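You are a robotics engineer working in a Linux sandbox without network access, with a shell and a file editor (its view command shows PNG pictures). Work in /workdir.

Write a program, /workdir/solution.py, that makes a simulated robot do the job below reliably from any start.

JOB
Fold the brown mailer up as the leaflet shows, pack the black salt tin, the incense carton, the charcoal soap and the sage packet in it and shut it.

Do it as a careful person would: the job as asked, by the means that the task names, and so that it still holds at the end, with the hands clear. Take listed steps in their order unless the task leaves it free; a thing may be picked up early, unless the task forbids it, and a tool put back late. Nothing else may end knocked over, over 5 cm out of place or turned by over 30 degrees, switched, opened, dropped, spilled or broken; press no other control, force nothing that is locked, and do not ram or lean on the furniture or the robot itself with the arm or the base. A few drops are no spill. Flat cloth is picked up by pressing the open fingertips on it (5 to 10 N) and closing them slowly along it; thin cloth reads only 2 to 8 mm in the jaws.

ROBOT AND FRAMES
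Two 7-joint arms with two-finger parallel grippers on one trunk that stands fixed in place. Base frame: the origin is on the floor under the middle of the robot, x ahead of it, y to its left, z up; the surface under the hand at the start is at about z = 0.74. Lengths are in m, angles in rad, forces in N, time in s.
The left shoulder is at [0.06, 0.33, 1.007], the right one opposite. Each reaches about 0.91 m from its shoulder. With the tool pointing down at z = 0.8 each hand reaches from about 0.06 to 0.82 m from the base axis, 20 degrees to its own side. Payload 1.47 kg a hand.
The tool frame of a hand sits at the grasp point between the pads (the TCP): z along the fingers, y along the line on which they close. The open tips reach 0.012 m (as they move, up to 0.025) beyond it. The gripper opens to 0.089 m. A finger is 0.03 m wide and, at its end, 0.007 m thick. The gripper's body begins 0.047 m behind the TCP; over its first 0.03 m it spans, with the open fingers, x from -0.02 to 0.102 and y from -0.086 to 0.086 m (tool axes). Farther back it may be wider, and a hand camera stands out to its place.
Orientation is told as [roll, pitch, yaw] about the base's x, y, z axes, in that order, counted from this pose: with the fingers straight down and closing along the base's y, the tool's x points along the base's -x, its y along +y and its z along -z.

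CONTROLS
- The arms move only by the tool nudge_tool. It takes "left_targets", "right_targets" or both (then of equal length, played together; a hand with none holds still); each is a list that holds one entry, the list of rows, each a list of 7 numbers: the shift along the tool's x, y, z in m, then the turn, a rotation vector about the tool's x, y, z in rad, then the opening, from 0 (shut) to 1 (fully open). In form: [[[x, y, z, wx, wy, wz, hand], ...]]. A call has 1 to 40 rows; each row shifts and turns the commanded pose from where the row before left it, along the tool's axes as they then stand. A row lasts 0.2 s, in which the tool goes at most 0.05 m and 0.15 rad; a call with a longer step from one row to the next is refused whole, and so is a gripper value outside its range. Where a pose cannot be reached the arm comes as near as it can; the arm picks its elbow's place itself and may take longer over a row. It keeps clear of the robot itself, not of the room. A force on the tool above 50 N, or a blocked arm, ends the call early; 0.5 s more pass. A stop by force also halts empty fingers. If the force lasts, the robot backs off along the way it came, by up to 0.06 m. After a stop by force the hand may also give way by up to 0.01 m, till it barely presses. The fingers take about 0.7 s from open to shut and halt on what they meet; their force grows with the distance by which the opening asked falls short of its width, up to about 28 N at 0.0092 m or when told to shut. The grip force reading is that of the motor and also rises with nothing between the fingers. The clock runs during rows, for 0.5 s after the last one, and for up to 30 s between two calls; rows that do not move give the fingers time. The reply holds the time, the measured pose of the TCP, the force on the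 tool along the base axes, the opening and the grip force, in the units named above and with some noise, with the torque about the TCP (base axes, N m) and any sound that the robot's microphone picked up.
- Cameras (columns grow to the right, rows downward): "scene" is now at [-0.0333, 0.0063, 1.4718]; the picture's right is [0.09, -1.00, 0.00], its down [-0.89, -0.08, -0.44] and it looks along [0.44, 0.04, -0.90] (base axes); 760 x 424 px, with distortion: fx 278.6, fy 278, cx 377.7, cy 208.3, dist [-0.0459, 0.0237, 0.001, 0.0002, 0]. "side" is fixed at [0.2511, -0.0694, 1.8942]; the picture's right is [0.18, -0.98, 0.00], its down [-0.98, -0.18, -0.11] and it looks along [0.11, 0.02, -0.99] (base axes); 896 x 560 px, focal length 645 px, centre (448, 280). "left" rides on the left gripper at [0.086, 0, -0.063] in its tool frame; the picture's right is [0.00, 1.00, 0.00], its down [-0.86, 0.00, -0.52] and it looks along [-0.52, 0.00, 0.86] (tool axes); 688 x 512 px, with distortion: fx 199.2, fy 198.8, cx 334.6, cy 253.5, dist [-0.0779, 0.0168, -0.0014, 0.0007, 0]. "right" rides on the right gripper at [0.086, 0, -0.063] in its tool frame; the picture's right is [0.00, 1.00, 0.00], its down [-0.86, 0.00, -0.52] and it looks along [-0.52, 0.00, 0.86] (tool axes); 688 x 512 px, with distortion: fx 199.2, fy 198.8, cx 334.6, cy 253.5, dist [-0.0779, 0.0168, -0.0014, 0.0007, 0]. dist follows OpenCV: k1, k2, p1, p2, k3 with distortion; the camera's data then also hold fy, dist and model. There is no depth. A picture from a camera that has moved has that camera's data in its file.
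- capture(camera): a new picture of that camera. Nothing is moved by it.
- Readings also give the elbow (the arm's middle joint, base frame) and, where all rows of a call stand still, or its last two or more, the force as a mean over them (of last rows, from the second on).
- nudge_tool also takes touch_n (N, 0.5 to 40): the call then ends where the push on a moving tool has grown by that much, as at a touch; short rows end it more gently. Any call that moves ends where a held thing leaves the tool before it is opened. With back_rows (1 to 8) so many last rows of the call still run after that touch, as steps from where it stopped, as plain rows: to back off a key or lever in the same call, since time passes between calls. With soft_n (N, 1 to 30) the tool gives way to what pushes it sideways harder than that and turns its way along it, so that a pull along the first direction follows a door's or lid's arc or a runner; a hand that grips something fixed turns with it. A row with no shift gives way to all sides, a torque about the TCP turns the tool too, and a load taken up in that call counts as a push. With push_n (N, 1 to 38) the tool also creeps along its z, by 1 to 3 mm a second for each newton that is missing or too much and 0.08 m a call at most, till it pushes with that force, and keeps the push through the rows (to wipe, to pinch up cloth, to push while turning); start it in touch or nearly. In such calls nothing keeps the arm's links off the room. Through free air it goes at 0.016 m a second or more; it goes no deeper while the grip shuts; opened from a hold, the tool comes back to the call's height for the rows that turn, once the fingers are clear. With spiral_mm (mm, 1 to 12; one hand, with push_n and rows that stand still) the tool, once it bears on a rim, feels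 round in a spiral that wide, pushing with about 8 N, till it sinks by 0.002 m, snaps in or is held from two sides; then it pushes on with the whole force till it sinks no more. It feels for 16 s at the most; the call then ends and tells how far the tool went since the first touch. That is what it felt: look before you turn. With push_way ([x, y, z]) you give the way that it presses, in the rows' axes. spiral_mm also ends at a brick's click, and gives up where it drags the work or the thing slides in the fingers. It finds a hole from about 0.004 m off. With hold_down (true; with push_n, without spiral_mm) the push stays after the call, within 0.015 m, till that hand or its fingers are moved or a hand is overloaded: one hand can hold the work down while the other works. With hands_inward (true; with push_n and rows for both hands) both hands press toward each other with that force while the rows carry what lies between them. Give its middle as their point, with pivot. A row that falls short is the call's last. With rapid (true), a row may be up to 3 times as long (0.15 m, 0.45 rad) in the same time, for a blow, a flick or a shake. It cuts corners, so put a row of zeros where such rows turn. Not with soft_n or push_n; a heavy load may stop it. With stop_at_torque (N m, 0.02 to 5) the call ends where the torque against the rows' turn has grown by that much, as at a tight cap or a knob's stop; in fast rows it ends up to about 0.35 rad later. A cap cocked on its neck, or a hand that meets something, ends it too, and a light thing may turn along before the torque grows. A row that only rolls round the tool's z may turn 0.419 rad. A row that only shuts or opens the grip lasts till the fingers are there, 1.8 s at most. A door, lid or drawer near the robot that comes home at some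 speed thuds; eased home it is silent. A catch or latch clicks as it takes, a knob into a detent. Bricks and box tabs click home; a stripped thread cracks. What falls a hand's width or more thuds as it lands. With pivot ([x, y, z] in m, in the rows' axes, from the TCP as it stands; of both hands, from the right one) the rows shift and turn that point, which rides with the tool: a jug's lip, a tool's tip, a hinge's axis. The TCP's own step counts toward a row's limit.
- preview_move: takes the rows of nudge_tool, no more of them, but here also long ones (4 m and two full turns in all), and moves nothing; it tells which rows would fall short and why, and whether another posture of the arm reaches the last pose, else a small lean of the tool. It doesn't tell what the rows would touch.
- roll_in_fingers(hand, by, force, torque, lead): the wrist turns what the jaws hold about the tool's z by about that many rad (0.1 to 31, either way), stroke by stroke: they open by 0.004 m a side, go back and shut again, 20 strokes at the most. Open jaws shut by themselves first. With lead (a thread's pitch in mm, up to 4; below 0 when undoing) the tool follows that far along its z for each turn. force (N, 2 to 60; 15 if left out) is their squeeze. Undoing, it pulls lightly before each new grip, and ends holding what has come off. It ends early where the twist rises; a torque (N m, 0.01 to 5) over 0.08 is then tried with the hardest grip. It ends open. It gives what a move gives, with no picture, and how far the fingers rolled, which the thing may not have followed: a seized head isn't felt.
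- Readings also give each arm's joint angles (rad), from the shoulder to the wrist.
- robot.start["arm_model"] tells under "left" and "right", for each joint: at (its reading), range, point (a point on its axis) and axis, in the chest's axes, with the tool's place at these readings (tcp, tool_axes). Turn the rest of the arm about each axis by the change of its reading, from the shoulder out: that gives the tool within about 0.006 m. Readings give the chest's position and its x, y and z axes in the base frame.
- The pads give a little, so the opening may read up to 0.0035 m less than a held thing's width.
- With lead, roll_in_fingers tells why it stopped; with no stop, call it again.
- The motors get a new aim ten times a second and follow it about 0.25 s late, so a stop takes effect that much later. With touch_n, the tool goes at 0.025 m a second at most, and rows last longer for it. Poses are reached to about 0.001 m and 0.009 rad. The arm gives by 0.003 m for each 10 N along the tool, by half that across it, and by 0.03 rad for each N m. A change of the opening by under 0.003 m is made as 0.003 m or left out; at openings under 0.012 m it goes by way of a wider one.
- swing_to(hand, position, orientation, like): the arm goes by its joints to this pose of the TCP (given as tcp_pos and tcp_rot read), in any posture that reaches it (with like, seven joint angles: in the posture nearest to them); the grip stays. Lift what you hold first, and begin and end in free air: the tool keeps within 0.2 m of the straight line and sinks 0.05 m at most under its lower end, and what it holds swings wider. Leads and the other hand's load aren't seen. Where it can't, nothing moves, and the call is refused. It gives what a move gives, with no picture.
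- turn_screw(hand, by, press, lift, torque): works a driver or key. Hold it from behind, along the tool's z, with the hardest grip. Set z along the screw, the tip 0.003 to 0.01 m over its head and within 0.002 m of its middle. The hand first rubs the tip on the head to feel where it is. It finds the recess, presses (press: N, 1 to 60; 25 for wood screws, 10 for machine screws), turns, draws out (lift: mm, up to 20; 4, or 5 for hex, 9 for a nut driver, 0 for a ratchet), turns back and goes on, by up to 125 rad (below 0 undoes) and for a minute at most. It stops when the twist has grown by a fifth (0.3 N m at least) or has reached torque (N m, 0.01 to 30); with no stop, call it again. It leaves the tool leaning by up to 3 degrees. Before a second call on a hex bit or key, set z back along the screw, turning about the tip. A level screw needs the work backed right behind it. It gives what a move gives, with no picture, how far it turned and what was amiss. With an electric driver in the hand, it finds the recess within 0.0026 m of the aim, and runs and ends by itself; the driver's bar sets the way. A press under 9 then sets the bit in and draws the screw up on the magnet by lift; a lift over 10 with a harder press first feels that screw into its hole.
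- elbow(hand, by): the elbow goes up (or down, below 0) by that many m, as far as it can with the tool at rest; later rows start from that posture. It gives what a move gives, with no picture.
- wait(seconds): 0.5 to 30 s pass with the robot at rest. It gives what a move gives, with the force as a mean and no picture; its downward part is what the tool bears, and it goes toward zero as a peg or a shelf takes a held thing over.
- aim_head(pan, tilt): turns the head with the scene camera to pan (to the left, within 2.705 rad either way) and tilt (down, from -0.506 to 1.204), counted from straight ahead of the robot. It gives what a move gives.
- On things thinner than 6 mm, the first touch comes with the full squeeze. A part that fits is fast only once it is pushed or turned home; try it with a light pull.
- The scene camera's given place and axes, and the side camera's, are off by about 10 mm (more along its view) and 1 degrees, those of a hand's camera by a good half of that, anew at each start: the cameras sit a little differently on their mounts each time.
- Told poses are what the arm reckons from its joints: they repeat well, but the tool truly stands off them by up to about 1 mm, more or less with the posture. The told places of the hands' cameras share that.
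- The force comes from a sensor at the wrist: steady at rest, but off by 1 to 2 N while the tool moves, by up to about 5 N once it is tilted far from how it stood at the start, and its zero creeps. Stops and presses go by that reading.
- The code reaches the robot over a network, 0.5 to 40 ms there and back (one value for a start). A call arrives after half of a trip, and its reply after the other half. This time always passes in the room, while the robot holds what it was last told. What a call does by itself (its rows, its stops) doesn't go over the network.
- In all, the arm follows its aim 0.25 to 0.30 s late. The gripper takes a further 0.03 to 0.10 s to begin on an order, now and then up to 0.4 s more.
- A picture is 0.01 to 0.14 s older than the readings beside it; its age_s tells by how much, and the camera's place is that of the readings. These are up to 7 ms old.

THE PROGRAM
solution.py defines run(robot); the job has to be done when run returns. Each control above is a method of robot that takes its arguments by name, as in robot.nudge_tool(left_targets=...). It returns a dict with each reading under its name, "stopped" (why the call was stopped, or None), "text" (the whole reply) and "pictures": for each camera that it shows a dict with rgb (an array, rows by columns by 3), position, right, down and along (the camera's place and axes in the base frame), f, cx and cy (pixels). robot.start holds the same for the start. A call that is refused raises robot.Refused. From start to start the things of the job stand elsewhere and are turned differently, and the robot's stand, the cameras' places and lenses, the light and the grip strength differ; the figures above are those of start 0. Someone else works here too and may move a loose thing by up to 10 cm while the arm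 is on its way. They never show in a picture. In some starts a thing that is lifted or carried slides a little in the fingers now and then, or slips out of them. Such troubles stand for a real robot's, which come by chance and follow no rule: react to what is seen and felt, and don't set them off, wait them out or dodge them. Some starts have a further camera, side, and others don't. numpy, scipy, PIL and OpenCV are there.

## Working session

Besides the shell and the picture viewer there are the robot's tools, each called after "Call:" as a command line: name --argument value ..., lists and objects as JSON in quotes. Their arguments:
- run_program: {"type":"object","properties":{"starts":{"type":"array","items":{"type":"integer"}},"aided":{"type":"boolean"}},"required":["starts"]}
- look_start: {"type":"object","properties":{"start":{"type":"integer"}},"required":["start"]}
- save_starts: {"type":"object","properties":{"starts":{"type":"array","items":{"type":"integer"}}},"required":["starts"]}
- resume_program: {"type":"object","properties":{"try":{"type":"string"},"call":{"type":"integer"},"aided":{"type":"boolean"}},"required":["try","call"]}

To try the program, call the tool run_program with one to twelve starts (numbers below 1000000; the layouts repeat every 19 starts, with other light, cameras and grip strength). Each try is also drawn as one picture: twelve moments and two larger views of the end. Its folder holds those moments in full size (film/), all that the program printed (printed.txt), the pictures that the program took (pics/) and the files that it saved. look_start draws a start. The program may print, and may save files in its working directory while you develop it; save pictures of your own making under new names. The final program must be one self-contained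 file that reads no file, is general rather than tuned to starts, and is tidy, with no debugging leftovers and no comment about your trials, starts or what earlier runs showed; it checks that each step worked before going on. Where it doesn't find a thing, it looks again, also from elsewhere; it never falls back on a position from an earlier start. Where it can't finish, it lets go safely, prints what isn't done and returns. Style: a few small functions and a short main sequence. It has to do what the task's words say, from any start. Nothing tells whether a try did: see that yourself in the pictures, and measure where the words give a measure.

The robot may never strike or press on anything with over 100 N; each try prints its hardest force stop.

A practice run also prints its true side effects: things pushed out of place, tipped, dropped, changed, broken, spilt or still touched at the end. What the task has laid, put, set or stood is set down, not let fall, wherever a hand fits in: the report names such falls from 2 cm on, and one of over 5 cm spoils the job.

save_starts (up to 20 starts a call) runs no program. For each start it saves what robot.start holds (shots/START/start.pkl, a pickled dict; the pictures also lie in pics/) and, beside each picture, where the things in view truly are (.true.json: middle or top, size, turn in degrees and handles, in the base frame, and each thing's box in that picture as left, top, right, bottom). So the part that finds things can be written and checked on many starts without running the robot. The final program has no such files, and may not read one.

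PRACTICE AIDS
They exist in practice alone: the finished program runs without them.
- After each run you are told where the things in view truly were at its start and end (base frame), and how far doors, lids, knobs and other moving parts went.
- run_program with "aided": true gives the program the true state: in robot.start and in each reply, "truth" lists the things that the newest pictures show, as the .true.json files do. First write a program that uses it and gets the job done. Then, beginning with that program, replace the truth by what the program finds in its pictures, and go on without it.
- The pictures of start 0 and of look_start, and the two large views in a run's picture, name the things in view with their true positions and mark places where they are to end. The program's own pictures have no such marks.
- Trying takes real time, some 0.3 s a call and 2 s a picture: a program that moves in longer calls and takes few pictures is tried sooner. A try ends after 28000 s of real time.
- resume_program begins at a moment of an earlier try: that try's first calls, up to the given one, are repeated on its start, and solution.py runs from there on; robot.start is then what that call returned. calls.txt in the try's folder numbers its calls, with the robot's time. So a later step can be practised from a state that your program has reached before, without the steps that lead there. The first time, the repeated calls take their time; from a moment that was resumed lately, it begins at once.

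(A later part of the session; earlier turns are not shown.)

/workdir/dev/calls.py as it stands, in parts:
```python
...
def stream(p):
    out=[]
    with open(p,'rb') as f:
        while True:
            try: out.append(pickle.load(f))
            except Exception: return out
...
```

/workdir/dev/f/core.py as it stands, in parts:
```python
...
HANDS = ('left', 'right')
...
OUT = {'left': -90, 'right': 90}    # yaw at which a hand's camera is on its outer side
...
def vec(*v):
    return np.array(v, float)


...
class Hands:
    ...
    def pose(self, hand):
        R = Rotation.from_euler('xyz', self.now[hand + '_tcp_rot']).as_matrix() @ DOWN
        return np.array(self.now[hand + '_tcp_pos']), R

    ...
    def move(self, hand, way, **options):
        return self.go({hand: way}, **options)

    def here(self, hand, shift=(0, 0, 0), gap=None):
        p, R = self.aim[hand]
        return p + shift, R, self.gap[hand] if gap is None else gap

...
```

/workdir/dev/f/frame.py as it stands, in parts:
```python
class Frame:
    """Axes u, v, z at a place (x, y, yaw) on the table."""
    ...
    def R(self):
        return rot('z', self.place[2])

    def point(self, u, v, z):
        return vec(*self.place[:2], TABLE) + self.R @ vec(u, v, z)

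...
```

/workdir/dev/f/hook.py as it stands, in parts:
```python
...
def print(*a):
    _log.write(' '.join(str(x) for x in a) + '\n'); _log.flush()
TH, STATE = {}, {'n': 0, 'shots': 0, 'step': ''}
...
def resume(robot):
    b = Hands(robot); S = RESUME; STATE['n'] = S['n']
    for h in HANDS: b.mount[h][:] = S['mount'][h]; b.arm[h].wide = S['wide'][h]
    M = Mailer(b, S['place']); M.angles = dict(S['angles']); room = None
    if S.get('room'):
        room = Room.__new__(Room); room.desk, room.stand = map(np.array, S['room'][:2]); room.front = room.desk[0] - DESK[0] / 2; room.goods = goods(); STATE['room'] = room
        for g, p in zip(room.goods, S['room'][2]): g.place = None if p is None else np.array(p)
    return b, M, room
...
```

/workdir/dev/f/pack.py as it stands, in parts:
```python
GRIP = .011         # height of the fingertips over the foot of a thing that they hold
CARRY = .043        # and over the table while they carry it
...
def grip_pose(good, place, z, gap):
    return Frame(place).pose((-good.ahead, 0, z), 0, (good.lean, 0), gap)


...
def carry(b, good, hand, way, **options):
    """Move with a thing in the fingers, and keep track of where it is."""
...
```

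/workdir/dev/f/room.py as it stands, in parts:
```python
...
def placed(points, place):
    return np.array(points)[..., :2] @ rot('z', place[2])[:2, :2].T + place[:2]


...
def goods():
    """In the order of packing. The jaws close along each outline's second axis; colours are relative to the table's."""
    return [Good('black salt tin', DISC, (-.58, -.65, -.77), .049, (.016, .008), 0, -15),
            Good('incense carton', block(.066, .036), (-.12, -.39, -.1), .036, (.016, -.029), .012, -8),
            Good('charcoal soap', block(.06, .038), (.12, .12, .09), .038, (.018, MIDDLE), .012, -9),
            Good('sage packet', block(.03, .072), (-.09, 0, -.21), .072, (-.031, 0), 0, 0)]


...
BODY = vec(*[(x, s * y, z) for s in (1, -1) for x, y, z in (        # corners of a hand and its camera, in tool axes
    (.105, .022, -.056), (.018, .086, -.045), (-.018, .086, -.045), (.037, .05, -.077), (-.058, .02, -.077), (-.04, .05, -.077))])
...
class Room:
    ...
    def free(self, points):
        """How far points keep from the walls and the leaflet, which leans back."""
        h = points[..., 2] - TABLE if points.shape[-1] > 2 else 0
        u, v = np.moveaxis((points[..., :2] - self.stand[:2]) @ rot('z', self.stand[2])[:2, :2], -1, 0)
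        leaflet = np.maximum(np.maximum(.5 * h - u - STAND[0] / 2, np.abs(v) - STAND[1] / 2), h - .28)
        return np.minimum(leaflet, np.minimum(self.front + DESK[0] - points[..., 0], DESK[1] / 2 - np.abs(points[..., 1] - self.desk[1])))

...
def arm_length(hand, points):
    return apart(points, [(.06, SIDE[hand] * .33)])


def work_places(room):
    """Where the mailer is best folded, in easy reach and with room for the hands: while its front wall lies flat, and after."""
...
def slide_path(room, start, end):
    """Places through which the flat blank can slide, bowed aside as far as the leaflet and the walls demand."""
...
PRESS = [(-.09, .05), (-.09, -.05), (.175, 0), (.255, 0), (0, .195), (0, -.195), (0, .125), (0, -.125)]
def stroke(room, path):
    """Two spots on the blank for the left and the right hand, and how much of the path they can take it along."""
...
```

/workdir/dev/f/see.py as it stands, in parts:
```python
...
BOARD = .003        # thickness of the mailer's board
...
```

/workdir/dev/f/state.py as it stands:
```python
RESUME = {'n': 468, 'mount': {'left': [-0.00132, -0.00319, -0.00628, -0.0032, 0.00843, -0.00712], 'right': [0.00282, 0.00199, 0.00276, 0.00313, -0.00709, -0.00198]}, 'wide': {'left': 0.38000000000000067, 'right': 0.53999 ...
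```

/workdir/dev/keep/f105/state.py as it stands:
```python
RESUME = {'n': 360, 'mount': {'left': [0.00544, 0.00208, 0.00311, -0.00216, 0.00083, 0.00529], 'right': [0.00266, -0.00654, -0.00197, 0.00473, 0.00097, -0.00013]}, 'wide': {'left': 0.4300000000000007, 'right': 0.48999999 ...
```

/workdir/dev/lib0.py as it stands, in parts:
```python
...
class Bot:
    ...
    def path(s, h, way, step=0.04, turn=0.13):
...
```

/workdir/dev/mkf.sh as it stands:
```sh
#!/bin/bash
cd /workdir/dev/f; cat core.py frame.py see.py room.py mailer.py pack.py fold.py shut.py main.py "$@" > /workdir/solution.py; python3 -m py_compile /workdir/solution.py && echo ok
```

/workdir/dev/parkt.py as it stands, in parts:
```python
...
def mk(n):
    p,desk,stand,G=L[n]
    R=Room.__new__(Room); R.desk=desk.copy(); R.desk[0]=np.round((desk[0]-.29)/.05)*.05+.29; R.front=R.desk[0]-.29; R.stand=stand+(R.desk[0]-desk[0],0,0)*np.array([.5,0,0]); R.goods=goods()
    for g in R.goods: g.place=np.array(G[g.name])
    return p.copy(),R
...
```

View /workdir/runs/107_start111/film.png

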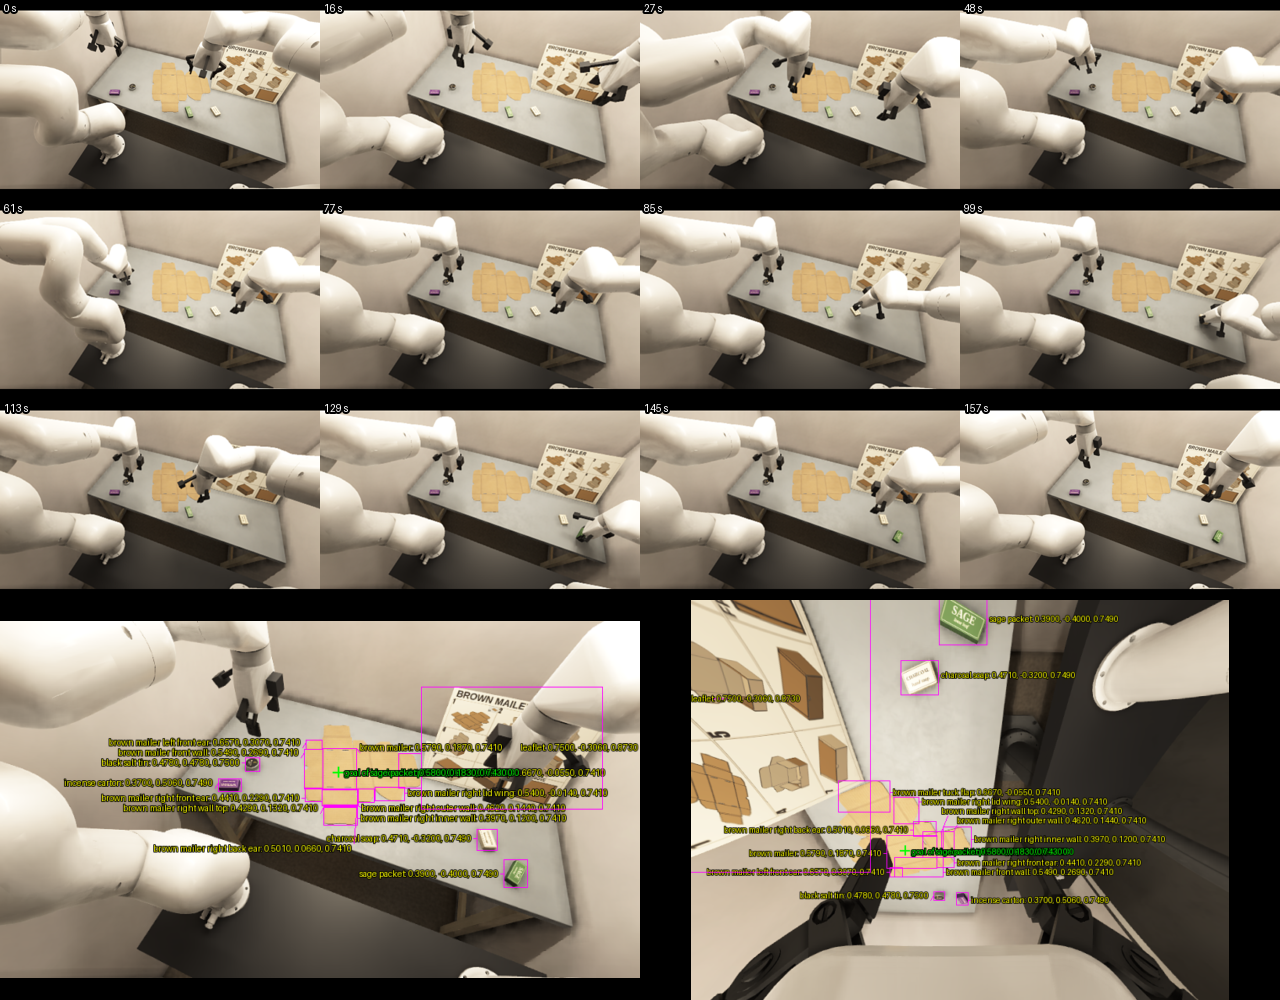

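```bash
cd /workdir && cat dev/py; cat dev/calls.py | head -30; cat dev/parkt.py; grep -l "start16\b" /dev/null; ls -d runs/*start16 runs/*start35 runs/*start54; cat runs/103_start54/log.txt | head -40
```

```text
#!/bin/bash
PYTHONPATH=$PYTHONPATH:/workdir/dev exec python3 "$@"
import pickle, sys, numpy as np
np.set_printoptions(suppress=True, precision=3, linewidth=220)
src=''.join(open('/workdir/dev/f/%s.py'%f).read() for f in 'core frame see'.split()); exec(src)
def stream(p):
    out=[]
    with open(p,'rb') as f:
        while True:
            try: out.append(pickle.load(f))
            except Exception: return out
def pose(c,h): return np.array(c[h+'_tcp_pos']), Rotation.from_euler('xyz', c[h+'_tcp_rot']).as_matrix() @ DOWN
if __name__=='__main__':
    run,a,b=sys.argv[1],int(sys.argv[2]),int(sys.argv[3]); hands=sys.argv[4] if len(sys.argv)>4 else 'lr'; M=Frame((0,0,0))
    for c in stream('/workdir/runs/%s/calls.pk'%run):
        if 'look' in c:
            if c['true'][0] is not None: M=Frame(c['true'][0])
            if a<=c['look']<=b: print('  look',c['look'],c['true'][0],{k:round(v) for k,v in c['true'][1].items() if abs(v)>2})
        elif a<=c['n']<=b:
            s='%d %s %s'%(c['n'],c['who'].split('/')[-1],c['call'][:2])
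            for h in HANDS:
                if h[0] in hands:
                    g=c[h+'_opening']; s+=' |%s tip%s g%.0f F%s'%(h[0],np.round(M.tip(pose(c,h),g)*1e3,1),g*1e3,np.round(M.R.T@c[h+'_force'],1))
                    if 'j' in hands: s+=' q'+str(np.round(c[h+'_joint angles'],2))
            print(s)
# planning-only test of parking on the 19 layouts and on remixed ones
import pickle, sys, numpy as np
src=''.join(open('/workdir/dev/f/%s.py'%f).read() for f in 'core frame see room mailer pack'.split())
exec(compile(src,'sol','exec'))
np.set_printoptions(suppress=True,precision=2,linewidth=200)
L=pickle.load(open('/workdir/tmp/layouts.pkl','rb'))
def mk(n):
    p,desk,stand,G=L[n]
    R=Room.__new__(Room); R.desk=desk.copy(); R.desk[0]=np.round((desk[0]-.29)/.05)*.05+.29; R.front=R.desk[0]-.29; R.stand=stand+(R.desk[0]-desk[0],0,0)*np.array([.5,0,0]); R.goods=goods()
    for g in R.goods: g.place=np.array(G[g.name])
    return p.copy(),R
if __name__=='__main__':
  for n in range(19):
    p,room=mk(n); first,later=work_places(room)
    path=slide_path(room,p,first); busy=np.vstack([placed(BLANK,q) for q in path]+[placed(BESIDE,later)])
    s='%2d front %.2f wallL %.2f wallR %.2f later %s:'%(n,room.front,room.desk[1]+.615,room.desk[1]-.615,later[:2])
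    for _ in range(6):
        w=[g for g in room.goods if apart(g.place,busy)<.06]
        if not w: break
        g=w[0]; h,spot=parking(room,g,busy,p); g.place=vec(*spot,0)
        s+=' | %s %s%s b%.0f o%.0f w%.0f'%(g.name[:4],h[0],spot,apart(spot,busy)*100,apart(spot,[o.place for o in room.others(g)])*100,room.free(spot)*100)
    print(s)
runs/049_start35
runs/088_start16
runs/092_start16
runs/093_start16
runs/094_start16
runs/103_start54
18 calibrate [  0.579   0.187 -69.797] [-0.   0.6  0.2] [array([-2.5, -4.6, -2.3,  0. ,  0.6, -1.1]), array([ 2. ,  2.4, -2.8, -0.2,  0.8,  0.2])]
18 find incense carton e [-0.9 -0.8  0. ]
18 find charcoal soap e [ 1.1 -0.  -1. ]
18 find sage packet e [-0.2 -0.5  0. ]
18 find black salt tin e [-0.2  0.5  0. ]
work (array([0.44, 0.08, 0.  ]), array([0.41, 0.08, 0.  ])) desk [0.59 0.07 0.  ] stand [ 0.755 -0.308  4.   ]
24 make_room e[0.9 0.3 0.2] 
29 find charcoal soap e [ 0.9 -0.2 -1. ]
33 pick charcoal soap right [ 0.469 -0.153 40.   ] 0.038 17.8
45 make_room e[1.  0.4 0.2] 
50 find sage packet e [-0.  -0.3  0. ]
54 pick sage packet right [  0.405  -0.    302.   ] 0.0715 5.8
66 make_room e[0.9 0.5 0.2] 
71 find black salt tin e [1.1 1.4 0. ]
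75 pick black salt tin left [ 0.455  0.415 40.   ] 0.048 17.7
87 make_room e[0.9 0.4 0.2] 
99 slide {'left': (-0.09, 0.05), 'right': (0, -0.195)} [  0.58    0.186 -69.788] [  0.506   0.136 -20.355]
105 make_room e[0.8 0.3 0.1] 
117 slide {'left': (0, 0.195), 'right': (0, -0.195)} [  0.524   0.135 -36.908] [0.44 0.08 0.  ]
123 make_room e[ 0.5 -0.8  0.5] 
134 slide {'left': (0, 0.195), 'right': (0, -0.195)} [ 0.451  0.09  -6.475] [0.44 0.08 0.  ]
140 make_room e[ 0.8 -0.1  0.3] 
159 calibrate [ 0.444  0.084 -1.616] [ 0.6 -0.1  0.4] [array([-2.3, -5.1, -2.6, -0. ,  0.6, -1.1]), array([ 2.6,  3.2, -1.7, -0.2,  0.6,  0.4])]
174 front_wall/hold e[-0.6  1.5  0.3] 
191 front_wall e[-0.1  0.2  0.3] front=13/15
203  e[ 0.   0.6 -0.2] front=78/77
204 crease front 77
218 slide {'left': (0, 0.195), 'right': (0, -0.195)} [ 0.446  0.087 -2.206] [0.41 0.08 0.  ]
224 draw_near e[ 0.7 -0.4 -0.1] 
235 back_wall/hold e[1.1 0.3 0.1] 
267 back_wall/hold e[ 0.7  0.2 -0.4] tuck=10/9
280  e[-0.1  0.1  0.1] back=77/75 lid=4/3
281 crease back 75
291  e[-0.   0.   0.1] back=72/75
292 crease left back ear 82
303  e[ 0.4 -0.   0. ] front=75/77
304 crease left front ear 82
318 hold e[ 0.8 -1.7 -0.2] lbe=82/82 lfe=81/82
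329  e[ 0.7 -1.7 -0.2] 
330 crease right back ear 82
```

```bash
cd /workdir && cat > dev/strk.py <<'E'
from parkt import *
p,room=mk(16); room.desk=vec(.59,.07,0); room.front=.3; room.stand=vec(.75,-.308,4); p=vec(.58,.186,-70.08)
first,later=work_places(room); path=slide_path(room,p,first); print(path[:6])
for hand in HANDS:
  for spot in PRESS:
    at=np.array([placed(spot,q) for q in path]); P,R,_=Frame((0,0,0)).pose((0,0,0),OUT[hand])
    body=(P+BODY*(1,.6,1)@R.T)+np.pad(at,((0,0),(0,1)))[:,None]
    print(hand,spot,np.round(at[0],3),'free',np.round(room.free(body).min(1)[:8]*100,1),'arm',np.round(arm_length(hand,at)[:8]*100,1))
print(stroke(room,path))
E
dev/py dev/strk.py
```

```text
[[  0.58   0.19 -70.08]
 [  0.58   0.19 -67.16]
 [  0.58   0.19 -64.24]
 [  0.57   0.19 -61.32]
 [  0.57   0.18 -58.4 ]
 [  0.57   0.18 -55.48]]
left (-0.09, 0.05) [0.6  0.29] free [23.2 23.9 24.6 25.3 26.  26.7 27.3 28.4] arm [53.8 53.1 52.4 51.7 51.1 50.4 49.7 48.6]
left (-0.09, -0.05) [0.5  0.25] free [30.9 30.5 30.1 29.6 29.2 28.7 28.3 27.4] arm [44.9 44.5 44.1 43.7 43.4 43.1 42.9 42.3]
left (0.175, 0) [0.64 0.02] free [6.8 7.  7.3 7.7 8.  8.5 8.9 9. ] arm [65.7 66.1 66.5 66.9 67.3 67.6 67.9 67.9]
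left (0.255, 0) [ 0.67 -0.05] free [ 0.7  0.1 -0.1  0.4  0.9  1.6  2.2  2.6] arm [71.8 72.5 73.1 73.6 74.1 74.6 75.1 75.3]
left (0, 0.195) [0.76 0.25] free [ 6.5  7.   7.6  8.2  8.9  9.6 10.4 11.6] arm [70.8 70.1 69.5 68.8 68.1 67.3 66.5 65.3]
left (0, -0.195) [0.4  0.12] free [22.  21.  20.8 20.5 20.3 19.9 19.6 19.4] arm [39.7 40.4 41.1 41.8 42.6 43.4 44.3 45. ]
left (0, 0.125) [0.7  0.23] free [13.1 13.5 13.9 14.4 14.9 15.4 15.9 16.9] arm [64.6 64.1 63.6 63.  62.5 61.9 61.3 60.3]
left (0, -0.125) [0.46 0.14] free [20.2 20.1 20.1 20.  19.4 18.9 18.3 17.9] arm [44.4 44.7 45.  45.4 45.8 46.2 46.7 47. ]
right (-0.09, 0.05) [0.6  0.29] free [23.2 23.9 24.6 25.3 26.  26.7 27.3 28.4] arm [81.8 81.4 81.  80.5 80.  79.6 79.1 77.9]
right (-0.09, -0.05) [0.5  0.25] free [26.2 25.8 25.4 24.9 24.5 24.  23.6 22.7] arm [73.2 72.6 71.9 71.3 70.7 70.  69.4 68.2]
right (0.175, 0) [0.64 0.02] free [2.5 2.3 2.6 3.  3.3 3.8 4.2 4.3] arm [67.8 68.5 69.2 70.  70.7 71.4 72.2 72.3]
right (0.255, 0) [ 0.67 -0.05] free [ 0.3 -0.8 -1.8 -2.8 -3.8 -3.1 -2.5 -2.1] arm [66.7 67.8 69.  70.1 71.2 72.3 73.5 74. ]
right (0, 0.195) [0.76 0.25] free [ 6.5  7.   7.6  8.2  8.9  9.6 10.4 11.6] arm [91.3 91.5 91.6 91.7 91.8 91.8 91.8 91.2]
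right (0, -0.195) [0.4  0.12] free [22.  21.  20.8 20.5 20.3 19.9 19.6 19.4] arm [56.2 55.5 54.9 54.4 53.9 53.5 53.2 52.3]
right (0, 0.125) [0.7  0.23] free [13.1 13.5 13.9 14.4 14.9 15.4 15.9 16.9] arm [84.8 84.8 84.9 84.9 84.9 84.9 84.8 84.2]
right (0, -0.125) [0.46 0.14] free [19.3 19.3 19.2 19.2 19.  18.9 18.6 17.9] arm [62.1 61.7 61.3 61.  60.6 60.3 60.1 59.3]
({'left': (-0.09, 0.05), 'right': (0, -0.195)}, array([[  0.58,   0.19, -70.08],
       [  0.58,   0.19, -67.16],
       [  0.58,   0.19, -64.24],
       [  0.57,   0.19, -61.32],
       [  0.57,   0.18, -58.4 ],
       [  0.57,   0.18, -55.48],
       [  0.57,   0.18, -52.56],
       [  0.56,   0.18, -49.64],
       [  0.56,   0.18, -46.72],
       [  0.55,   0.17, -43.8 ],
       [  0.55,   0.17, -40.88],
       [  0.54,   0.16, -37.96],
       [  0.54,   0.16, -35.04],
       [  0.53,   0.15, -32.12],
       [  0.52,   0.15, -29.2 ],
       [  0.52,   0.14, -26.28],
       [  0.51,   0.14, -23.36],
       [  0.51,   0.14, -20.44]]))
```

```bash
cd /workdir && cat > dev/strk.py <<'E'
from parkt import *
from calls import stream
L=[c for c in stream('/workdir/runs/107_start111/calls.pk') if 'look' in c][-1]
p,room=mk(16); room.desk,room.stand=map(np.array,L['room'][:2]); room.front=room.desk[0]-.29; p=L['place']; print(p,room.desk,room.stand)
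first,later=work_places(room); path=slide_path(room,p,first); print(path[:8]*(100,100,1))
print(stroke(room,path))
for hand,spot in (('left',(-.09,.05)),('right',(0,-.195))):
    at=np.array([placed(spot,q) for q in path]); P,R,_=Frame((0,0,0)).pose((0,0,0),OUT[hand])
    body=(P+BODY*(1,.6,1)@R.T)+np.pad(at,((0,0),(0,1)))[:,None]
    print(hand,spot,np.round(at[:3]*100,1),'free',np.round(room.free(body).min(1)[:8]*100,1),'arm',np.round(arm_length(hand,at)[:8]*100,1))
E
dev/py dev/strk.py; sed -n 84,95p runs/107_start111/calls.txt | cut -c1-200
```

```text
[  0.58    0.187 -70.094] [0.59 0.07 0.  ] [ 0.75  -0.308  4.   ]
[[ 57.981  18.73  -70.094]
 [ 57.815  18.7   -67.173]
 [ 57.649  18.67  -64.253]
 [ 57.483  18.639 -61.332]
 [ 57.317  18.609 -58.412]
 [ 57.151  18.578 -55.491]
 [ 56.986  18.548 -52.57 ]
 [ 56.403  18.101 -49.65 ]]
({'left': (-0.09, 0.05), 'right': (0.175, 0)}, array([[  0.58 ,   0.187, -70.094]]))
left (-0.09, 0.05) [[59.6 28.9]
 [58.9 28.9]
 [58.2 28.9]] free [23.2 23.9 24.6 25.3 26.  26.7 27.4 28.5] arm [53.8 53.1 52.4 51.7 51.  50.3 49.7 48.6]
right (0, -0.195) [[39.6 12.1]
 [39.8 11.1]
 [40.1 10.2]] free [22.1 21.1 20.8 20.5 20.3 20.  19.6 19.4] arm [56.3 55.6 55.  54.5 54.  53.6 53.3 52.4]
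84 141.5 s nudge_tool
85 145.3 s swing_to
86 145.3 s capture
87 145.3 s capture
88 145.6 s capture
89 146.9 s nudge_tool
90 151.4 s nudge_tool
91 152.6 s nudge_tool
92 157.1 s nudge_tool
```

```bash
cd /workdir && grep -H -E "held thing|inside " runs/*/log.txt | cut -c1-190 | tail -40; dev/py dev/calls.py 107_start100 524 616 r | cut -c1-120
```

```text
runs/063_start1/log.txt:  #468 roll_in/rise: stopped in row 2 (right hand): the held thing left the tool; the commanded pose is now the measured one
runs/064_start1/log.txt:  #409 roll_in: stopped in row 6 (left hand): the held thing left the tool; the commanded pose is now the measured one
runs/064_start1/log.txt:  #464 roll_in/rise: stopped in row 2 (right hand): the held thing left the tool; the commanded pose is now the measured one
runs/066_start1/log.txt:  #457 roll_in: stopped in row 9 (right hand): the held thing left the tool; the commanded pose is now the measured one
runs/067_start0/log.txt:  #254 fold_up/home/rise: stopped in row 2 (right hand): the held thing left the tool; the commanded pose is now the measured one
runs/067_start0/log.txt:  #291 fold_up/home/rise: stopped in row 2 (left hand): the held thing left the tool; the commanded pose is now the measured one
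runs/067_start9/log.txt:  #59 make_room/park: stopped in row 10 (left hand): the held thing left the tool; the commanded pose is now the measured one
runs/067_start9/log.txt:  #235 fold_up/home/rise: stopped in row 2 (right hand): the held thing left the tool; the commanded pose is now the measured one
runs/067_start9/log.txt:  #272 fold_up/home/rise: stopped in row 2 (left hand): the held thing left the tool; the commanded pose is now the measured one
runs/068_start0/log.txt:  #304 side_up/swing: stopped (left hand): the held thing left the tool; the commanded pose is now the measured one
runs/068_start0/log.txt:  #404 roll_in: stopped in row 1 (left hand): the held thing left the tool; the commanded pose is now the measured one
runs/070_start1/log.txt:  #272 fold_up/home/rise: stopped in row 2 (right hand): the held thing left the tool; the commanded pose is now the measured one
runs/070_start1/log.txt:  #309 fold_up/home/rise: stopped in row 2 (left hand): the held thing left the tool; the commanded pose is now the measured one
runs/070_start1/log.txt:  #428 fold_up/roll_in: stopped in row 3 (left hand): the held thing left the tool; the commanded pose is now the measured one
runs/070_start10/log.txt:  #313 fold_up/home/rise: stopped in row 2 (right hand): the held thing left the tool; the commanded pose is now the measured one
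runs/070_start10/log.txt:  #350 fold_up/home/rise: stopped in row 2 (left hand): the held thing left the tool; the commanded pose is now the measured one
runs/070_start10/log.txt:  #470 fold_up/roll_in: stopped in row 7 (left hand): the held thing left the tool; the commanded pose is now the measured one
runs/070_start10/log.txt:  #472 fold_up/roll_in: stopped in row 5 (left hand): the held thing left the tool; the commanded pose is now the measured one
runs/070_start10/log.txt:547 pack/look_inside e[ 0.8  2.8 -0.4] lr=90/77 lid=2/8 rl=90/98 rr=89/90
runs/070_start10/log.txt:548 inside incense carton None
runs/072_start1/log.txt:  #432 : stopped in row 4 (left hand): the held thing left the tool; the commanded pose is now the measured one
runs/076_start0/log.txt:  #34 park/carry/travel: stopped in row 6 (left hand): the held thing left the tool; the commanded pose is now the measured one
runs/077_start0/log.txt:  #541 bring/carry/travel: stopped in row 11 (right hand): the held thing left the tool; the commanded pose is now the measured one
runs/077_start0/log.txt:544 pack/fell_inside e[-2.2 -0.3 -0.3] 
runs/077_start0/log.txt:545 inside sage packet False
runs/078_start0/log.txt:  #36 park/set_down/carry: stopped in row 9 (left hand): the held thing left the tool; the commanded pose is now the measured one
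runs/078_start0/log.txt:  #465 bring/carry/travel: stopped in row 8 (left hand): the held thing left the tool; the commanded pose is now the measured one
runs/078_start0/log.txt:468 pack/fell_inside e[-0.6 -3.6 -0.5] 
runs/078_start0/log.txt:469 inside incense carton False
runs/078_start0/log.txt:  #536 pack/bring/swing: stopped (right hand): the held thing left the tool; the commanded pose is now the measured one
runs/078_start0/log.txt:540 pack/fell_inside e[-0.3 -0.8  0. ] 
runs/078_start0/log.txt:541 inside sage packet False
runs/084_start1/log.txt:  #56 park/carry/travel: stopped in row 6 (left hand): the held thing left the tool; the commanded pose is now the measured one
runs/088_start11/log.txt:  #529 bring/carry/travel: stopped in row 5 (right hand): the held thing left the tool; the commanded pose is now the measured one
runs/088_start11/log.txt:532 pack/fell_inside e[-0.1  0.4 -0.3] 
runs/088_start11/log.txt:533 inside charcoal soap False
runs/103_start28/log.txt:  #55 park/carry/travel: stopped in row 7 (left hand): the held thing left the tool; the commanded pose is now the measured one
runs/107_start100/log.txt:  #534 bring/carry/travel: stopped in row 11 (right hand): the held thing left the tool; the commanded pose is now the measured one
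runs/107_start100/log.txt:537 pack/fell_inside e[-0.5  0.4  0.2] 
runs/107_start100/log.txt:538 inside charcoal soap False
525 hover nu |r tip[  22.1 -403.8   90. ] g89 F[0.1 0.1 0.6]
527 pick nu |r tip[  19.  -406.1   40. ] g68 F[0.  0.  0.6]
528 pick nu |r tip[  19.1 -406.7   11.9] g68 F[0.1 0.5 0.7]
529 pick nu |r tip[  19.3 -406.2    6.9] g42 F[-0.1  0.5  0.5]
530 pick nu |r tip[  19.5 -406.2    6.5] g38 F[-0.4  0.4  0.8]
531 travel nu |r tip[ -29.5 -264.1   43.9] g38 F[0. 0. 0.]
532 swing sw |r tip[ -25.  -252.6   48.3] g38 F[0.1 0.1 0. ]
533 travel nu |r tip[ -24.9 -252.6   48.3] g38 F[ 0.   0.  -0.1]
534 travel nu |r tip[-26.  -89.4  90.1] g36 F[0.  0.  0.9]
535 travel nu |r tip[-25.9 -89.1 136.3] g36 F[-0.2 -0.   0.8]
  look 537 [ 0.382  0.048 -3.   ] {'right rim': 89, 'tuck': 9, 'right front ear': 90, 'lid': 2, 'right lining': 90, 'rig
539 travel nu |r tip[-28.1 -88.3 199.9] g89 F[0.2 0.2 0.6]
540 swing sw |r tip[ -29.4 -259.   200.5] g89 F[ 0.1 -0.1  1. ]
541 swing sw |r tip[ -6.7 -89.5 200. ] g89 F[-0.   0.1  0.8]
543 hover nu |r tip[ -6.9 -89.8  89.8] g89 F[-0.3  0.2  0.6]
545 travel nu |r tip[ -6.6 -89.8  90.2] g89 F[0.1 0.  0.5]
546 travel nu |r tip[ -6.4 -89.9 367.8] g89 F[-0.   0.1  0.4]
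547 swing sw |r tip[ -6.4 -89.7 368. ] g89 F[-0.1  0.1  1. ]
548 swing sw |r tip[  -8.1 -269.4  439.3] g89 F[ 0.  -0.1  0.8]
551 swing sw |r tip[  -8.  -269.3  439.4] g89 F[-0.1  0.1  0.7]
552 swing sw |r tip[  13.2 -298.   410. ] g89 F[ 0.  -0.2  0.7]
555 swing sw |r tip[  13.2 -297.8  410.1] g89 F[-0.2  0.1  0.6]
556 swing sw |r tip[  -7.9 -268.8  340.1] g89 F[ 0.1 -0.2  0.9]
559 swing sw |r tip[  -7.9 -268.9  340. ] g89 F[-0.2 -0.2  0.8]
560 swing sw |r tip[ -30.  -230.3  319.8] g89 F[0.1 0.  0.4]
563 swing sw |r tip[ -25.9 -119.6  199.4] g89 F[ 0.4 -0.3  0.9]
565 hover nu |r tip[ -26.2 -120.2   89.6] g89 F[ 0.4 -0.5  0.6]
567 pick nu |r tip[ -27.3 -119.    39.7] g68 F[0.2 0.7 1.2]
568 pick nu |r tip[ -27.4 -118.8   11.2] g68 F[0.3 0.2 0.9]
569 pick nu |r tip[ -26.3 -118.7    8. ] g47 F[-0.2  0.1  3.7]
570 pick nu |r tip[ -26.3 -118.9    8. ] g47 F[-0.1 -1.   4.8]
571 pick nu |r tip[ -27.  -118.7   11.1] g68 F[-0.1 -0.4  0.7]
572 travel nu |r tip[ -27.5 -119.1  191. ] g68 F[-0.1  0.1  0.7]
573 swing sw |r tip[ -25.9 -119.2  193.8] g68 F[-0.   0.3  0.9]
574 swing nu |r tip[ -26.8 -118.8  200.4] g89 F[-0.2 -0.1  0.3]
576 hover nu |r tip[ -27.3 -119.    89.2] g89 F[-0.2 -0.   0.5]
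578 pick nu |r tip[ -25.8 -124.7   39.6] g68 F[-0.7 -0.3  0. ]
579 pick nu |r tip[ -25.3 -124.4   10.9] g68 F[-0.3 -0.2  0.5]
580 pick nu |r tip[ -24.6 -124.1    7.1] g47 F[-0.5 -0.3  0.4]
581 pick nu |r tip[ -24.6 -124.2    7.2] g47 F[-0.4 -0.5  1.7]
582 pick nu |r tip[ -25.4 -124.1   11.2] g68 F[-0.2 -0.2  0.4]
583 travel nu |r tip[ -25.5 -124.   191.5] g68 F[-0.1 -0.3  0.2]
584 swing sw |r tip[ -24.  -124.6  192.6] g68 F[ 0.  -0.3  0.6]
585 swing nu |r tip[ -25.  -124.5  199.4] g89 F[ 0.  -0.2  0.5]
587 hover nu |r tip[ -25.2 -123.9   89.5] g89 F[0.4 0.1 0.5]
589 pick nu |r tip[ -24.9 -128.4   40.3] g52 F[0.3 0.8 1. ]
590 pick nu |r tip[ -25.3 -129.1   10.9] g52 F[0.2 0.  0.6]
591 pick nu |r tip[ -25.1 -128.9   10.6] g47 F[0.4 0.  0.5]
592 pick nu |r tip[ -25.2 -128.9   10.6] g47 F[-0.3 -0.9  1.6]
593 pick nu |r tip[ -25.3 -128.9   11.4] g52 F[ 0.  -0.1  0.7]
594 travel nu |r tip[ -25.6 -129.5  187.7] g52 F[-0.1 -0.1  0.9]
595 swing sw |r tip[ -23.2 -128.7  189.7] g52 F[ 0.1 -0.5  0.4]
596 swing nu |r tip[ -24.9 -128.5  199.6] g89 F[-0.1 -0.3  0.3]
598 hover nu |r tip[ -25.2 -129.    89.9] g89 F[ 0.3 -0.1  1. ]
600 pick nu |r tip[ -26.1 -134.2   40. ] g45 F[-0.2  0.4  0.6]
601 pick nu |r tip[ -25.8 -133.7   21.3] g46 F[-0.3 -0.5  2.4]
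602 travel nu |r tip[ -25.6 -134.3  187.1] g45 F[0.1 0.  0.8]
603 swing sw |r tip[ -23.2 -134.2  188.8] g45 F[ 0.3 -0.1  0.8]
604 swing nu |r tip[ -24.9 -134.   199.8] g89 F[ 0.1 -0.1  0.8]
606 hover nu |r tip[ -25.8 -134.1   89.7] g89 F[ 0.1 -0.1  0.8]
608 pick nu |r tip[ -26.4 -141.5   40.1] g53 F[0.5 0.1 0.8]
609 pick nu |r tip[ -26.3 -141.6   10.9] g52 F[0.3 0.1 0.4]
610 pick nu |r tip[ -26.  -141.5   10.3] g47 F[ 0.1 -0.4  0.5]
611 pick nu |r tip[ -26.  -141.5   10.3] g47 F[-0.2 -0.5  0.9]
612 pick nu |r tip[ -26.2 -141.4   11.1] g52 F[ 0.2 -0.2  0.5]
613 let_go nu |r tip[ -26.2 -141.4   11.1] g52 F[ 0.4 -0.2  0.4]
614 touch nu |r tip[ -26.2 -141.4   11.1] g52 F[ 0.4 -0.2  0.5]
615 let_go nu |r tip[ -26.4 -141.4   12.5] g60 F[ 0.2 -0.1  0.4]
616 touch nu |r tip[ -26.7 -142.   112.2] g60 F[-0.2 -0.2  0.6]
```

```bash
cd /workdir && dev/py dev/calls.py 107_start109 566 607 r | cut -c1-120;  dev/py dev/calls.py 107_start105 543 584 lr | cut -c1-160
```

```text
566 travel nu |r tip[ -27.4 -253.7   47.9] g36 F[ 0.2 -0.2  0. ]
567 travel nu |r tip[  3.5 -26.9  90.3] g36 F[-0.3 -0.6 -0.2]
  look 569 [ 0.39   0.037 -3.   ] {'right rim': 89, 'right lining': 90, 'back': 89, 'front': 89, 'right wall': 90, 'tuck
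571 travel nu |r tip[  4.2 -29.6  90.2] g36 F[-0.2 -0.6 -0.4]
572 carry nu |r tip[  3.7 -29.9  46.1] g36 F[ 0.3 -0.2 -0.1]
573 carry nu |r tip[  3.3 -29.7  13.3] g36 F[ 0.1 -0.5  0.4]
574 set_down nu |r tip[  3.3 -29.7  13.8] g41 F[ 0.1 -0.5  0.6]
575 set_down nu |r tip[  2.9 -29.8  90.7] g41 F[ 0.3 -0.4  0.1]
576 shove nu |r tip[11.8  3.9 50.5] g0 F[ 0.8 -0.4  0.1]
577 shove nu |r tip[11.7  4.1 15. ] g0 F[ 0.6 -0.7  0. ]
578 shove nu |r tip[12.1 -6.8 15.7] g50 F[ 0.5 -0.3  0.1]
579 shove nu |r tip[12.  -6.8 90. ] g50 F[ 0.3 -0.5  0.1]
580 pack nu |r tip[-13.5  -7.2 115.4] g50 F[ 0.3 -0.2  0. ]
581 travel nu |r tip[ -32.3 -259.9  200.7] g89 F[ 0.9 -0.8  0.6]
582 swing sw |r tip[ -31.2 -260.6  200.1] g89 F[-0.1 -0.1  0.1]
583 swing sw |r tip[ -63.  -377.3  200.1] g89 F[ 0.  -0.6  0.4]
585 hover nu |r tip[ -63.4 -377.4   89.7] g89 F[ 0.  -0.2  0.3]
587 pick nu |r tip[ -63.5 -377.2   40.3] g68 F[ 0.2 -0.3  0.1]
588 pick nu |r tip[ -63.3 -376.8   10.9] g68 F[-0.2 -0.3  0.1]
589 pick nu |r tip[ -64.1 -377.1    6.1] g42 F[-0.3 -0.4  0.5]
590 pick nu |r tip[ -64.2 -377.2    5.7] g38 F[-0.4 -0.5  0.7]
591 travel nu |r tip[ -17.9 -247.2   42.9] g38 F[-0.1 -0.1 -0.6]
592 swing sw |r tip[ -26.3 -256.4   48.4] g38 F[ 0.4 -0.1 -0.5]
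593 travel nu |r tip[ -26.3 -256.4   48.3] g38 F[ 0.3  0.  -0.5]
594 travel nu |r tip[ 5.7 -8.2 88.9] g38 F[ 0.4 -0.4 -0.4]
  look 596 [ 0.39   0.037 -3.   ] {'right rim': 89, 'back': 89, 'front': 89, 'tuck': 10, 'left rim': 92, 'right lining':
598 travel nu |r tip[ 5.7 -8.3 89.8] g38 F[ 0.2 -0.3 -0.2]
599 carry nu |r tip[ 6.  -8.8 45.6] g38 F[-0.2 -0.4 -0.1]
600 carry nu |r tip[ 6.2 -8.3 12.9] g38 F[ 0.3  0.  -0.1]
601 set_down nu |r tip[ 6.1 -8.3 13.5] g43 F[0.2 0.1 0.3]
602 set_down nu |r tip[ 5.4 -9.1 90.3] g43 F[ 0.2 -0.4  0.1]
603 pack nu |r tip[-19.5  -8.7 114.9] g43 F[ 0.4 -0.1  0.1]
604 travel nu |r tip[-21.3  -8.8 199.3] g89 F[ 0.6 -0.3 -0.4]
605 swing sw |r tip[ -30.1 -261.9  199.6] g89 F[ 0.1 -0.3  0.2]
606 swing sw |r tip[  67.  -469.8  200. ] g89 F[-0.1 -0.3  0.2]
543 travel nu |l tip[-18.9 257.1  48. ] g36 F[-0.3  0.1  0.4] |r tip[ -33.8 -258.7  199.6] g89 F[-0.  -0.8  0.8]
544 travel nu |l tip[  4.4 -28.4  90.4] g36 F[-0.4 -0.1  0.4] |r tip[ -33.8 -258.8  199.6] g89 F[ 0.2 -0.9  0.8]
  look 546 [0.395 0.034 2.   ] {'right rim': 91, 'right lining': 89, 'right wall': 90, 'back': 89, 'front': 89, 'tuck': 10, 'right back ear': 90, 'right front e
548 travel nu |l tip[  4.3 -28.3  90.2] g36 F[-0.4 -0.1  0.4] |r tip[ -33.9 -260.8  199.6] g89 F[ 0.1 -0.9  0.8]
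549 carry nu |l tip[  4.2 -28.3  45.9] g36 F[-0.4 -0.1  0.6] |r tip[ -33.8 -260.8  199.6] g89 F[-0.  -0.9  0.7]
550 carry nu |l tip[  3.7 -27.9  13. ] g36 F[-0.4 -0.1  0.5] |r tip[ -33.9 -260.7  199.6] g89 F[ 0.2 -0.8  0.8]
551 set_down nu |l tip[  3.7 -27.9  13.5] g41 F[-0.5 -0.1  0.9] |r tip[ -33.9 -260.8  199.6] g89 F[-0.  -0.9  0.7]
552 set_down nu |l tip[  3.4 -28.2  90.4] g41 F[-0.2  0.   0.8] |r tip[ -33.9 -260.7  199.6] g89 F[ 0.1 -1.   0.8]
553 shove nu |l tip[12.6  5.7 50.4] g0 F[-0.6 -0.1  0.9] |r tip[ -33.9 -260.8  199.6] g89 F[ 0.1 -1.1  0.8]
554 shove nu |l tip[13.5  5.8 14.3] g0 F[-0.5 -0.1  0.6] |r tip[ -33.8 -260.8  199.6] g89 F[ 0.2 -1.2  0.6]
555 shove nu |l tip[13.2 -5.5 15.2] g50 F[-0.5 -0.2  0.7] |r tip[ -33.9 -260.8  199.6] g89 F[-0.1 -1.1  0.7]
556 shove nu |l tip[12.5 -5.6 90.3] g50 F[-0.5  0.   0.6] |r tip[ -33.9 -260.7  199.6] g89 F[-0.1 -1.   0.7]
557 pack nu |l tip[-12.8  -5.2 114.8] g50 F[-0.6  0.   0.9] |r tip[ -33.9 -260.8  199.6] g89 F[-0.2 -1.   0.3]
558 travel nu |l tip[-14.8  -5.2 200.6] g89 F[-0.4 -0.2  0.7] |r tip[ -33.8 -260.7  199.5] g89 F[-0.2 -1.2  0.3]
559 swing sw |l tip[-24.6 262.1 199.6] g89 F[-0.7  0.   0.9] |r tip[ -33.9 -260.2  199.5] g89 F[-0.1 -0.8  0.7]
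560 swing sw |l tip[-24.  262.2 200. ] g89 F[-0.5 -0.1  0.5] |r tip[ 112.8 -379.8  200. ] g89 F[ 0.1 -0.9  0.5]
562 hover nu |l tip[-24.1 262.2 200.1] g89 F[-0.5  0.   0.6] |r tip[ 112.5 -380.5   90.3] g89 F[-0.3 -1.1  0.8]
564 pick nu |l tip[-23.9 262.1 199.9] g89 F[-0.4 -0.1  0.3] |r tip[ 113.5 -381.6   39.9] g68 F[-0.1 -0.8  0.7]
565 pick nu |l tip[-23.8 262.1 200. ] g89 F[-0.5 -0.2  0.6] |r tip[ 113.8 -381.8   11.5] g68 F[-0.3 -0.9  0.6]
566 pick nu |l tip[-23.8 262.  200. ] g89 F[-0.6 -0.1  0.6] |r tip[ 114.5 -381.7    6.8] g42 F[-0.1 -0.9  0.7]
567 pick nu |l tip[-23.8 262.  200. ] g89 F[-0.5 -0.2  0.6] |r tip[ 114.7 -381.7    6.4] g38 F[-0.3 -1.   0.7]
568 travel nu |l tip[-23.8 262.  200. ] g89 F[-0.4 -0.1  0.5] |r tip[ -41.6 -258.5   43. ] g38 F[-0.  -0.9  0.1]
569 swing sw |l tip[-23.8 262.  200. ] g89 F[-0.6 -0.4  0.5] |r tip[ -30.3 -253.3   47.9] g38 F[ 0.1 -1.3  0. ]
570 travel nu |l tip[-23.8 262.  200. ] g89 F[-0.4 -0.2  0.5] |r tip[ -30.3 -253.2   47.8] g38 F[ 0.3 -1.1  0.3]
571 travel nu |l tip[-23.8 262.1 200. ] g89 F[-0.6 -0.2  0.4] |r tip[ 6.2 -5.8 89.8] g38 F[ 0.2 -1.3  0.1]
  look 573 [0.395 0.033 2.   ] {'back': 89, 'right rim': 91, 'tuck': 10, 'front': 89, 'left rim': 89, 'right lining': 89, 'right wall': 90, 'left lining': 90}
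575 travel nu |l tip[-23.8 263.  200. ] g89 F[-0.5 -0.1  0.4] |r tip[ 5.8 -7.6 89.4] g38 F[ 0.2 -0.9  0. ]
576 carry nu |l tip[-23.8 263.  200. ] g89 F[-0.5 -0.1  0.4] |r tip[ 5.5 -8.4 45.2] g38 F[ 0.4 -1.1  0.4]
577 carry nu |l tip[-23.8 263.  200. ] g89 F[-0.4 -0.2  0.5] |r tip[ 5.4 -7.8 14.2] g38 F[ 0.3 -0.8  0.8]
578 set_down nu |l tip[-23.8 263.  200. ] g89 F[-0.5 -0.2  0.5] |r tip[ 5.3 -8.  14.6] g43 F[ 0.4 -0.7  0.9]
579 set_down nu |l tip[-23.8 263.  200. ] g89 F[-0.5 -0.2  0.5] |r tip[ 5.4 -7.8 90.6] g43 F[ 0.3 -1.   0.6]
580 pack nu |l tip[-23.6 263.1 200. ] g89 F[-0.5 -0.1  0.5] |r tip[-19.6  -7.2 115.2] g43 F[-0.2 -1.   0.6]
581 travel nu |l tip[-23.8 263.  200. ] g89 F[-0.5 -0.1  0.5] |r tip[-21.4  -6.9 200.3] g88 F[-0.  -0.9  0.8]
582 swing sw |l tip[-23.8 262.4 199.9] g89 F[-0.4 -0.1  0.6] |r tip[ -34.5 -260.4  199.3] g88 F[-0.  -0.6  0.7]
583 swing sw |l tip[-24.  262.9 199.9] g89 F[-0.5 -0.3  0.8] |r tip[ -15.4 -442.5  200.1] g88 F[-0.2 -1.1  0.5]
```

```bash
cd /workdir
cat dev/res.py; cat dev/f/e.py; dev/py dev/res.py 107_start109 596 fit; cat > dev/f/e.py <<'E'


def where(b, M, tag):
    STATE['fresh'] = {}
    for c in ('right', 'left', 'side', 'scene'):
        if c in b.robot.start['pictures'] or c in HANDS:
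            b.robot.capture(camera=c)
    T = STATE['fresh']; m = T.get('brown mailer'); F = Frame((*m['centre'][:2], m['yaw'] + 90)) if m else M
    print(STATE['n'], tag, m and m['centre'], '; '.join('%s %s %s' % (g.name[:5], np.round((np.array(T[g.name]['centre']) - F.point(0, 0, 0)) @ F.R * 1e3), T[g.name]['yaw']) for g in goods() if g.name in T))


def run(robot):
    b, M, room = resume(robot)
    good, hand = room.goods[2], 'right'
    b.gap[hand] = good.width - .003; b.carrying = hand
    where(b, M, 'start')
    place = M.spot(good.spot)
    carry(b, good, hand, [grip_pose(good, place, .09, b.gap[hand])])
    carry(b, good, hand, [grip_pose(good, place, BOARD + CARRY, b.gap[hand])], touch_n=8)
    where(b, M, 'low')
    carry(b, good, hand, [grip_pose(good, place, BOARD + GRIP - .001, b.gap[hand])], step=.002, touch_n=4)
    where(b, M, 'down')
    b.carrying = None
    b.move(hand, [b.here(hand, gap=good.width + .005)] * 4)
    where(b, M, 'open')
    b.move(hand, [grip_pose(good, place, z, good.width + .005) for z in (.035, .09)], step=.01)
    where(b, M, 'up')
E
dev/mkf.sh hook.py state.py e.py
```

```text
"""res.py RUN N [fit] -> dev/f/state.py with the state at the last look up to call N"""
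from calls import *
run,n=sys.argv[1],int(sys.argv[2]); L=[c for c in stream('/workdir/runs/%s/calls.pk'%run) if 'look' in c and c['look']<=n]
A={}
for c in L: A.update({k:v for k,v in c['true'][1].items() if abs(v)>2 or k in A})
c=L[-1]; li=lambda x:None if x is None else np.round(x,5).tolist()
fit=len(sys.argv)>3
S=dict(n=n,mount={h:li(m) for h,m in c['mount'].items()},wide={h:float(c.get('wide',{}).get(h,.45)) for h in HANDS},place=li(c['place'] if fit or c['true'][0] is None else c['true'][0]),
  angles={k:float(v) for k,v in (c['angles'] if fit else {**c['angles'],**A}).items()},room=c.get('room') and (li(c['room'][0]),li(c['room'][1]),[li(p) for p in c['room'][2]]))
open('/workdir/dev/f/state.py','w').write('RESUME = %r\n'%S); print(c['look'],c['who'],S['place'],{k:round(v) for k,v in S['angles'].items()})
_sh = shove
def shove(b, M, good, hand):
    ang(b, 'before shove', ('left', 'right', 'side')); _sh(b, M, good, hand); ang(b, 'after shove', ('left', 'right', 'side'))
def run(robot):
    g = RESUME['room'][2]; g.insert(0, g.pop())
    b, M, room = resume(robot)
    for good in room.goods:
        pack(b, M, room, good); M.look()
    shut(b, M)
596 pack/put_in [0.38997, 0.0356, -3.11261] {'front': 90, 'back': 89, 'tuck': 9, 'lid': 0, 'left back ear': 90, 'left front ear': 90, 'right back ear': 90, 'right front ear': 90, 'left wall': 90, 'left rim': 90, 'left lining': 90, 'right wall': 90, 'right rim': 90, 'right lining': 90}
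ok
```

Call:
resume_program --try "107_start109" --call 597 --aided true

```text
start 109: the program ran to its end; ended at 1012 s after 20 calls; force stops 0; side effects: none; picture: runs/108_start109/film.png
truly, at the start (base frame, m): brown mailer middle [0.483, 0.144, 0.741], turned -168.0 degrees; black salt tin middle [0.262, 0.178, 0.749], turned 31.0 degrees; brown mailer inside top [0.484, 0.14, 0.743], turned -168.0 degrees; incense carton middle [0.42, 0.324, 0.749], turned -134.0 degrees; charcoal soap middle [0.294, -0.34, 0.749], turned -160.0 degrees; sage packet middle [0.431, -0.434, 0.749], turned 169.0 degrees; brown mailer front wall middle [0.465, 0.23, 0.741], turned to 0.0 degrees (shut 90.0, open 0.0); brown mailer left front ear middle [0.577, 0.252, 0.741], turned to -0.0 degrees (shut 90.0, open 0.0); brown mailer right front ear middle [0.352, 0.205, 0.741], turned to -0.0 degrees (shut 90.0, open 0.0); brown mailer tuck flap middle [0.536, -0.108, 0.741], turned to -0.0 degrees (shut 90.0, open 0.0); brown mailer left outer wall middle [0.605, 0.17, 0.741], turned to -0.0 degrees (shut 90.0, open 0.0); brown mailer right outer wall middle [0.361, 0.118, 0.741], turned to -0.0 degrees (shut 90.0, open 0.0); brown mailer left wall top middle [0.639, 0.177, 0.741], turned to 0.0 degrees (shut 90.0, open 0.0); brown mailer right wall top middle [0.326, 0.111, 0.741], turned to 0.0 degrees (shut 90.0, open 0.0); brown mailer back wall middle [0.501, 0.058, 0.741], turned to -0.0 degrees (shut 90.0, open 0.0); brown mailer right lid wing middle [0.416, -0.049, 0.741], turned to 0.0 degrees (shut 90.0, open 0.0)
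truly, at the end (base frame, m): brown mailer middle [0.39, 0.037, 0.741], turned -93.0 degrees; black salt tin middle [0.409, 0.086, 0.753], turned 22.0 degrees; brown mailer inside top [0.394, 0.037, 0.743], turned -93.0 degrees; incense carton middle [0.403, -0.026, 0.752], turned -179.0 degrees; charcoal soap middle [0.407, 0.028, 0.752], turned -3.0 degrees; sage packet middle [0.431, -0.434, 0.749], turned 169.0 degrees; brown mailer lid middle [0.446, 0.034, 0.859], turned to 1.4 degrees (shut 90.0, open 0.0); brown mailer right wall top middle [0.385, -0.053, 0.805], turned to 89.3 degrees (shut 90.0, open 0.0); brown mailer back wall middle [0.447, 0.034, 0.773], turned to 89.4 degrees (shut 90.0, open 0.0); brown mailer front wall middle [0.333, 0.04, 0.773], turned to 89.4 degrees (shut 90.0, open 0.0); brown mailer tuck flap middle [0.44, 0.035, 0.942], turned to 9.5 degrees (shut 90.0, open 0.0); brown mailer left wall top middle [0.394, 0.127, 0.804], turned to 92.1 degrees (shut 90.0, open 0.0); brown mailer right lid wing middle [0.441, -0.071, 0.86], turned to -0.6 degrees (shut 90.0, open 0.0); brown mailer right inner wall middle [0.385, -0.049, 0.774], turned to 90.0 degrees (shut 90.0, open 0.0); brown mailer right outer wall middle [0.385, -0.056, 0.773], turned to 89.6 degrees (shut 90.0, open 0.0); brown mailer right front ear middle [0.354, -0.051, 0.772], turned to 89.5 degrees (shut 90.0, open 0.0)
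truly, parts that move: brown mailer front wall turns from 90 (shut) to 0 (open) degrees: 0 at the start, 0 to 140.4 on the way, 89.4 at the end; brown mailer left front ear turns from 90 (shut) to 0 (open) degrees: -0 at the start, -11.4 to 128.3 on the way, 89.5 at the end; brown mailer right front ear turns from 90 (shut) to 0 (open) degrees: -0 at the start, -11.4 to 124 on the way, 89.5 at the end; brown mailer tuck flap turns from 90 (shut) to 0 (open) degrees: -0 at the start, -0 to 28 on the way, 9.5 at the end; brown mailer left outer wall turns from 90 (shut) to 0 (open) degrees: -0 at the start, -0 to 91.1 on the way, 89.6 at the end; brown mailer right outer wall turns from 90 (shut) to 0 (open) degrees: -0 at the start, -0 to 91.3 on the way, 89.6 at the end; brown mailer left wall top turns from 90 (shut) to 0 (open) degrees: 0 at the start, -0.2 to 98.9 on the way, 92.1 at the end; brown mailer right wall top turns from 90 (shut) to 0 (open) degrees: 0 at the start, -0.3 to 99.6 on the way, 89.3 at the end
```

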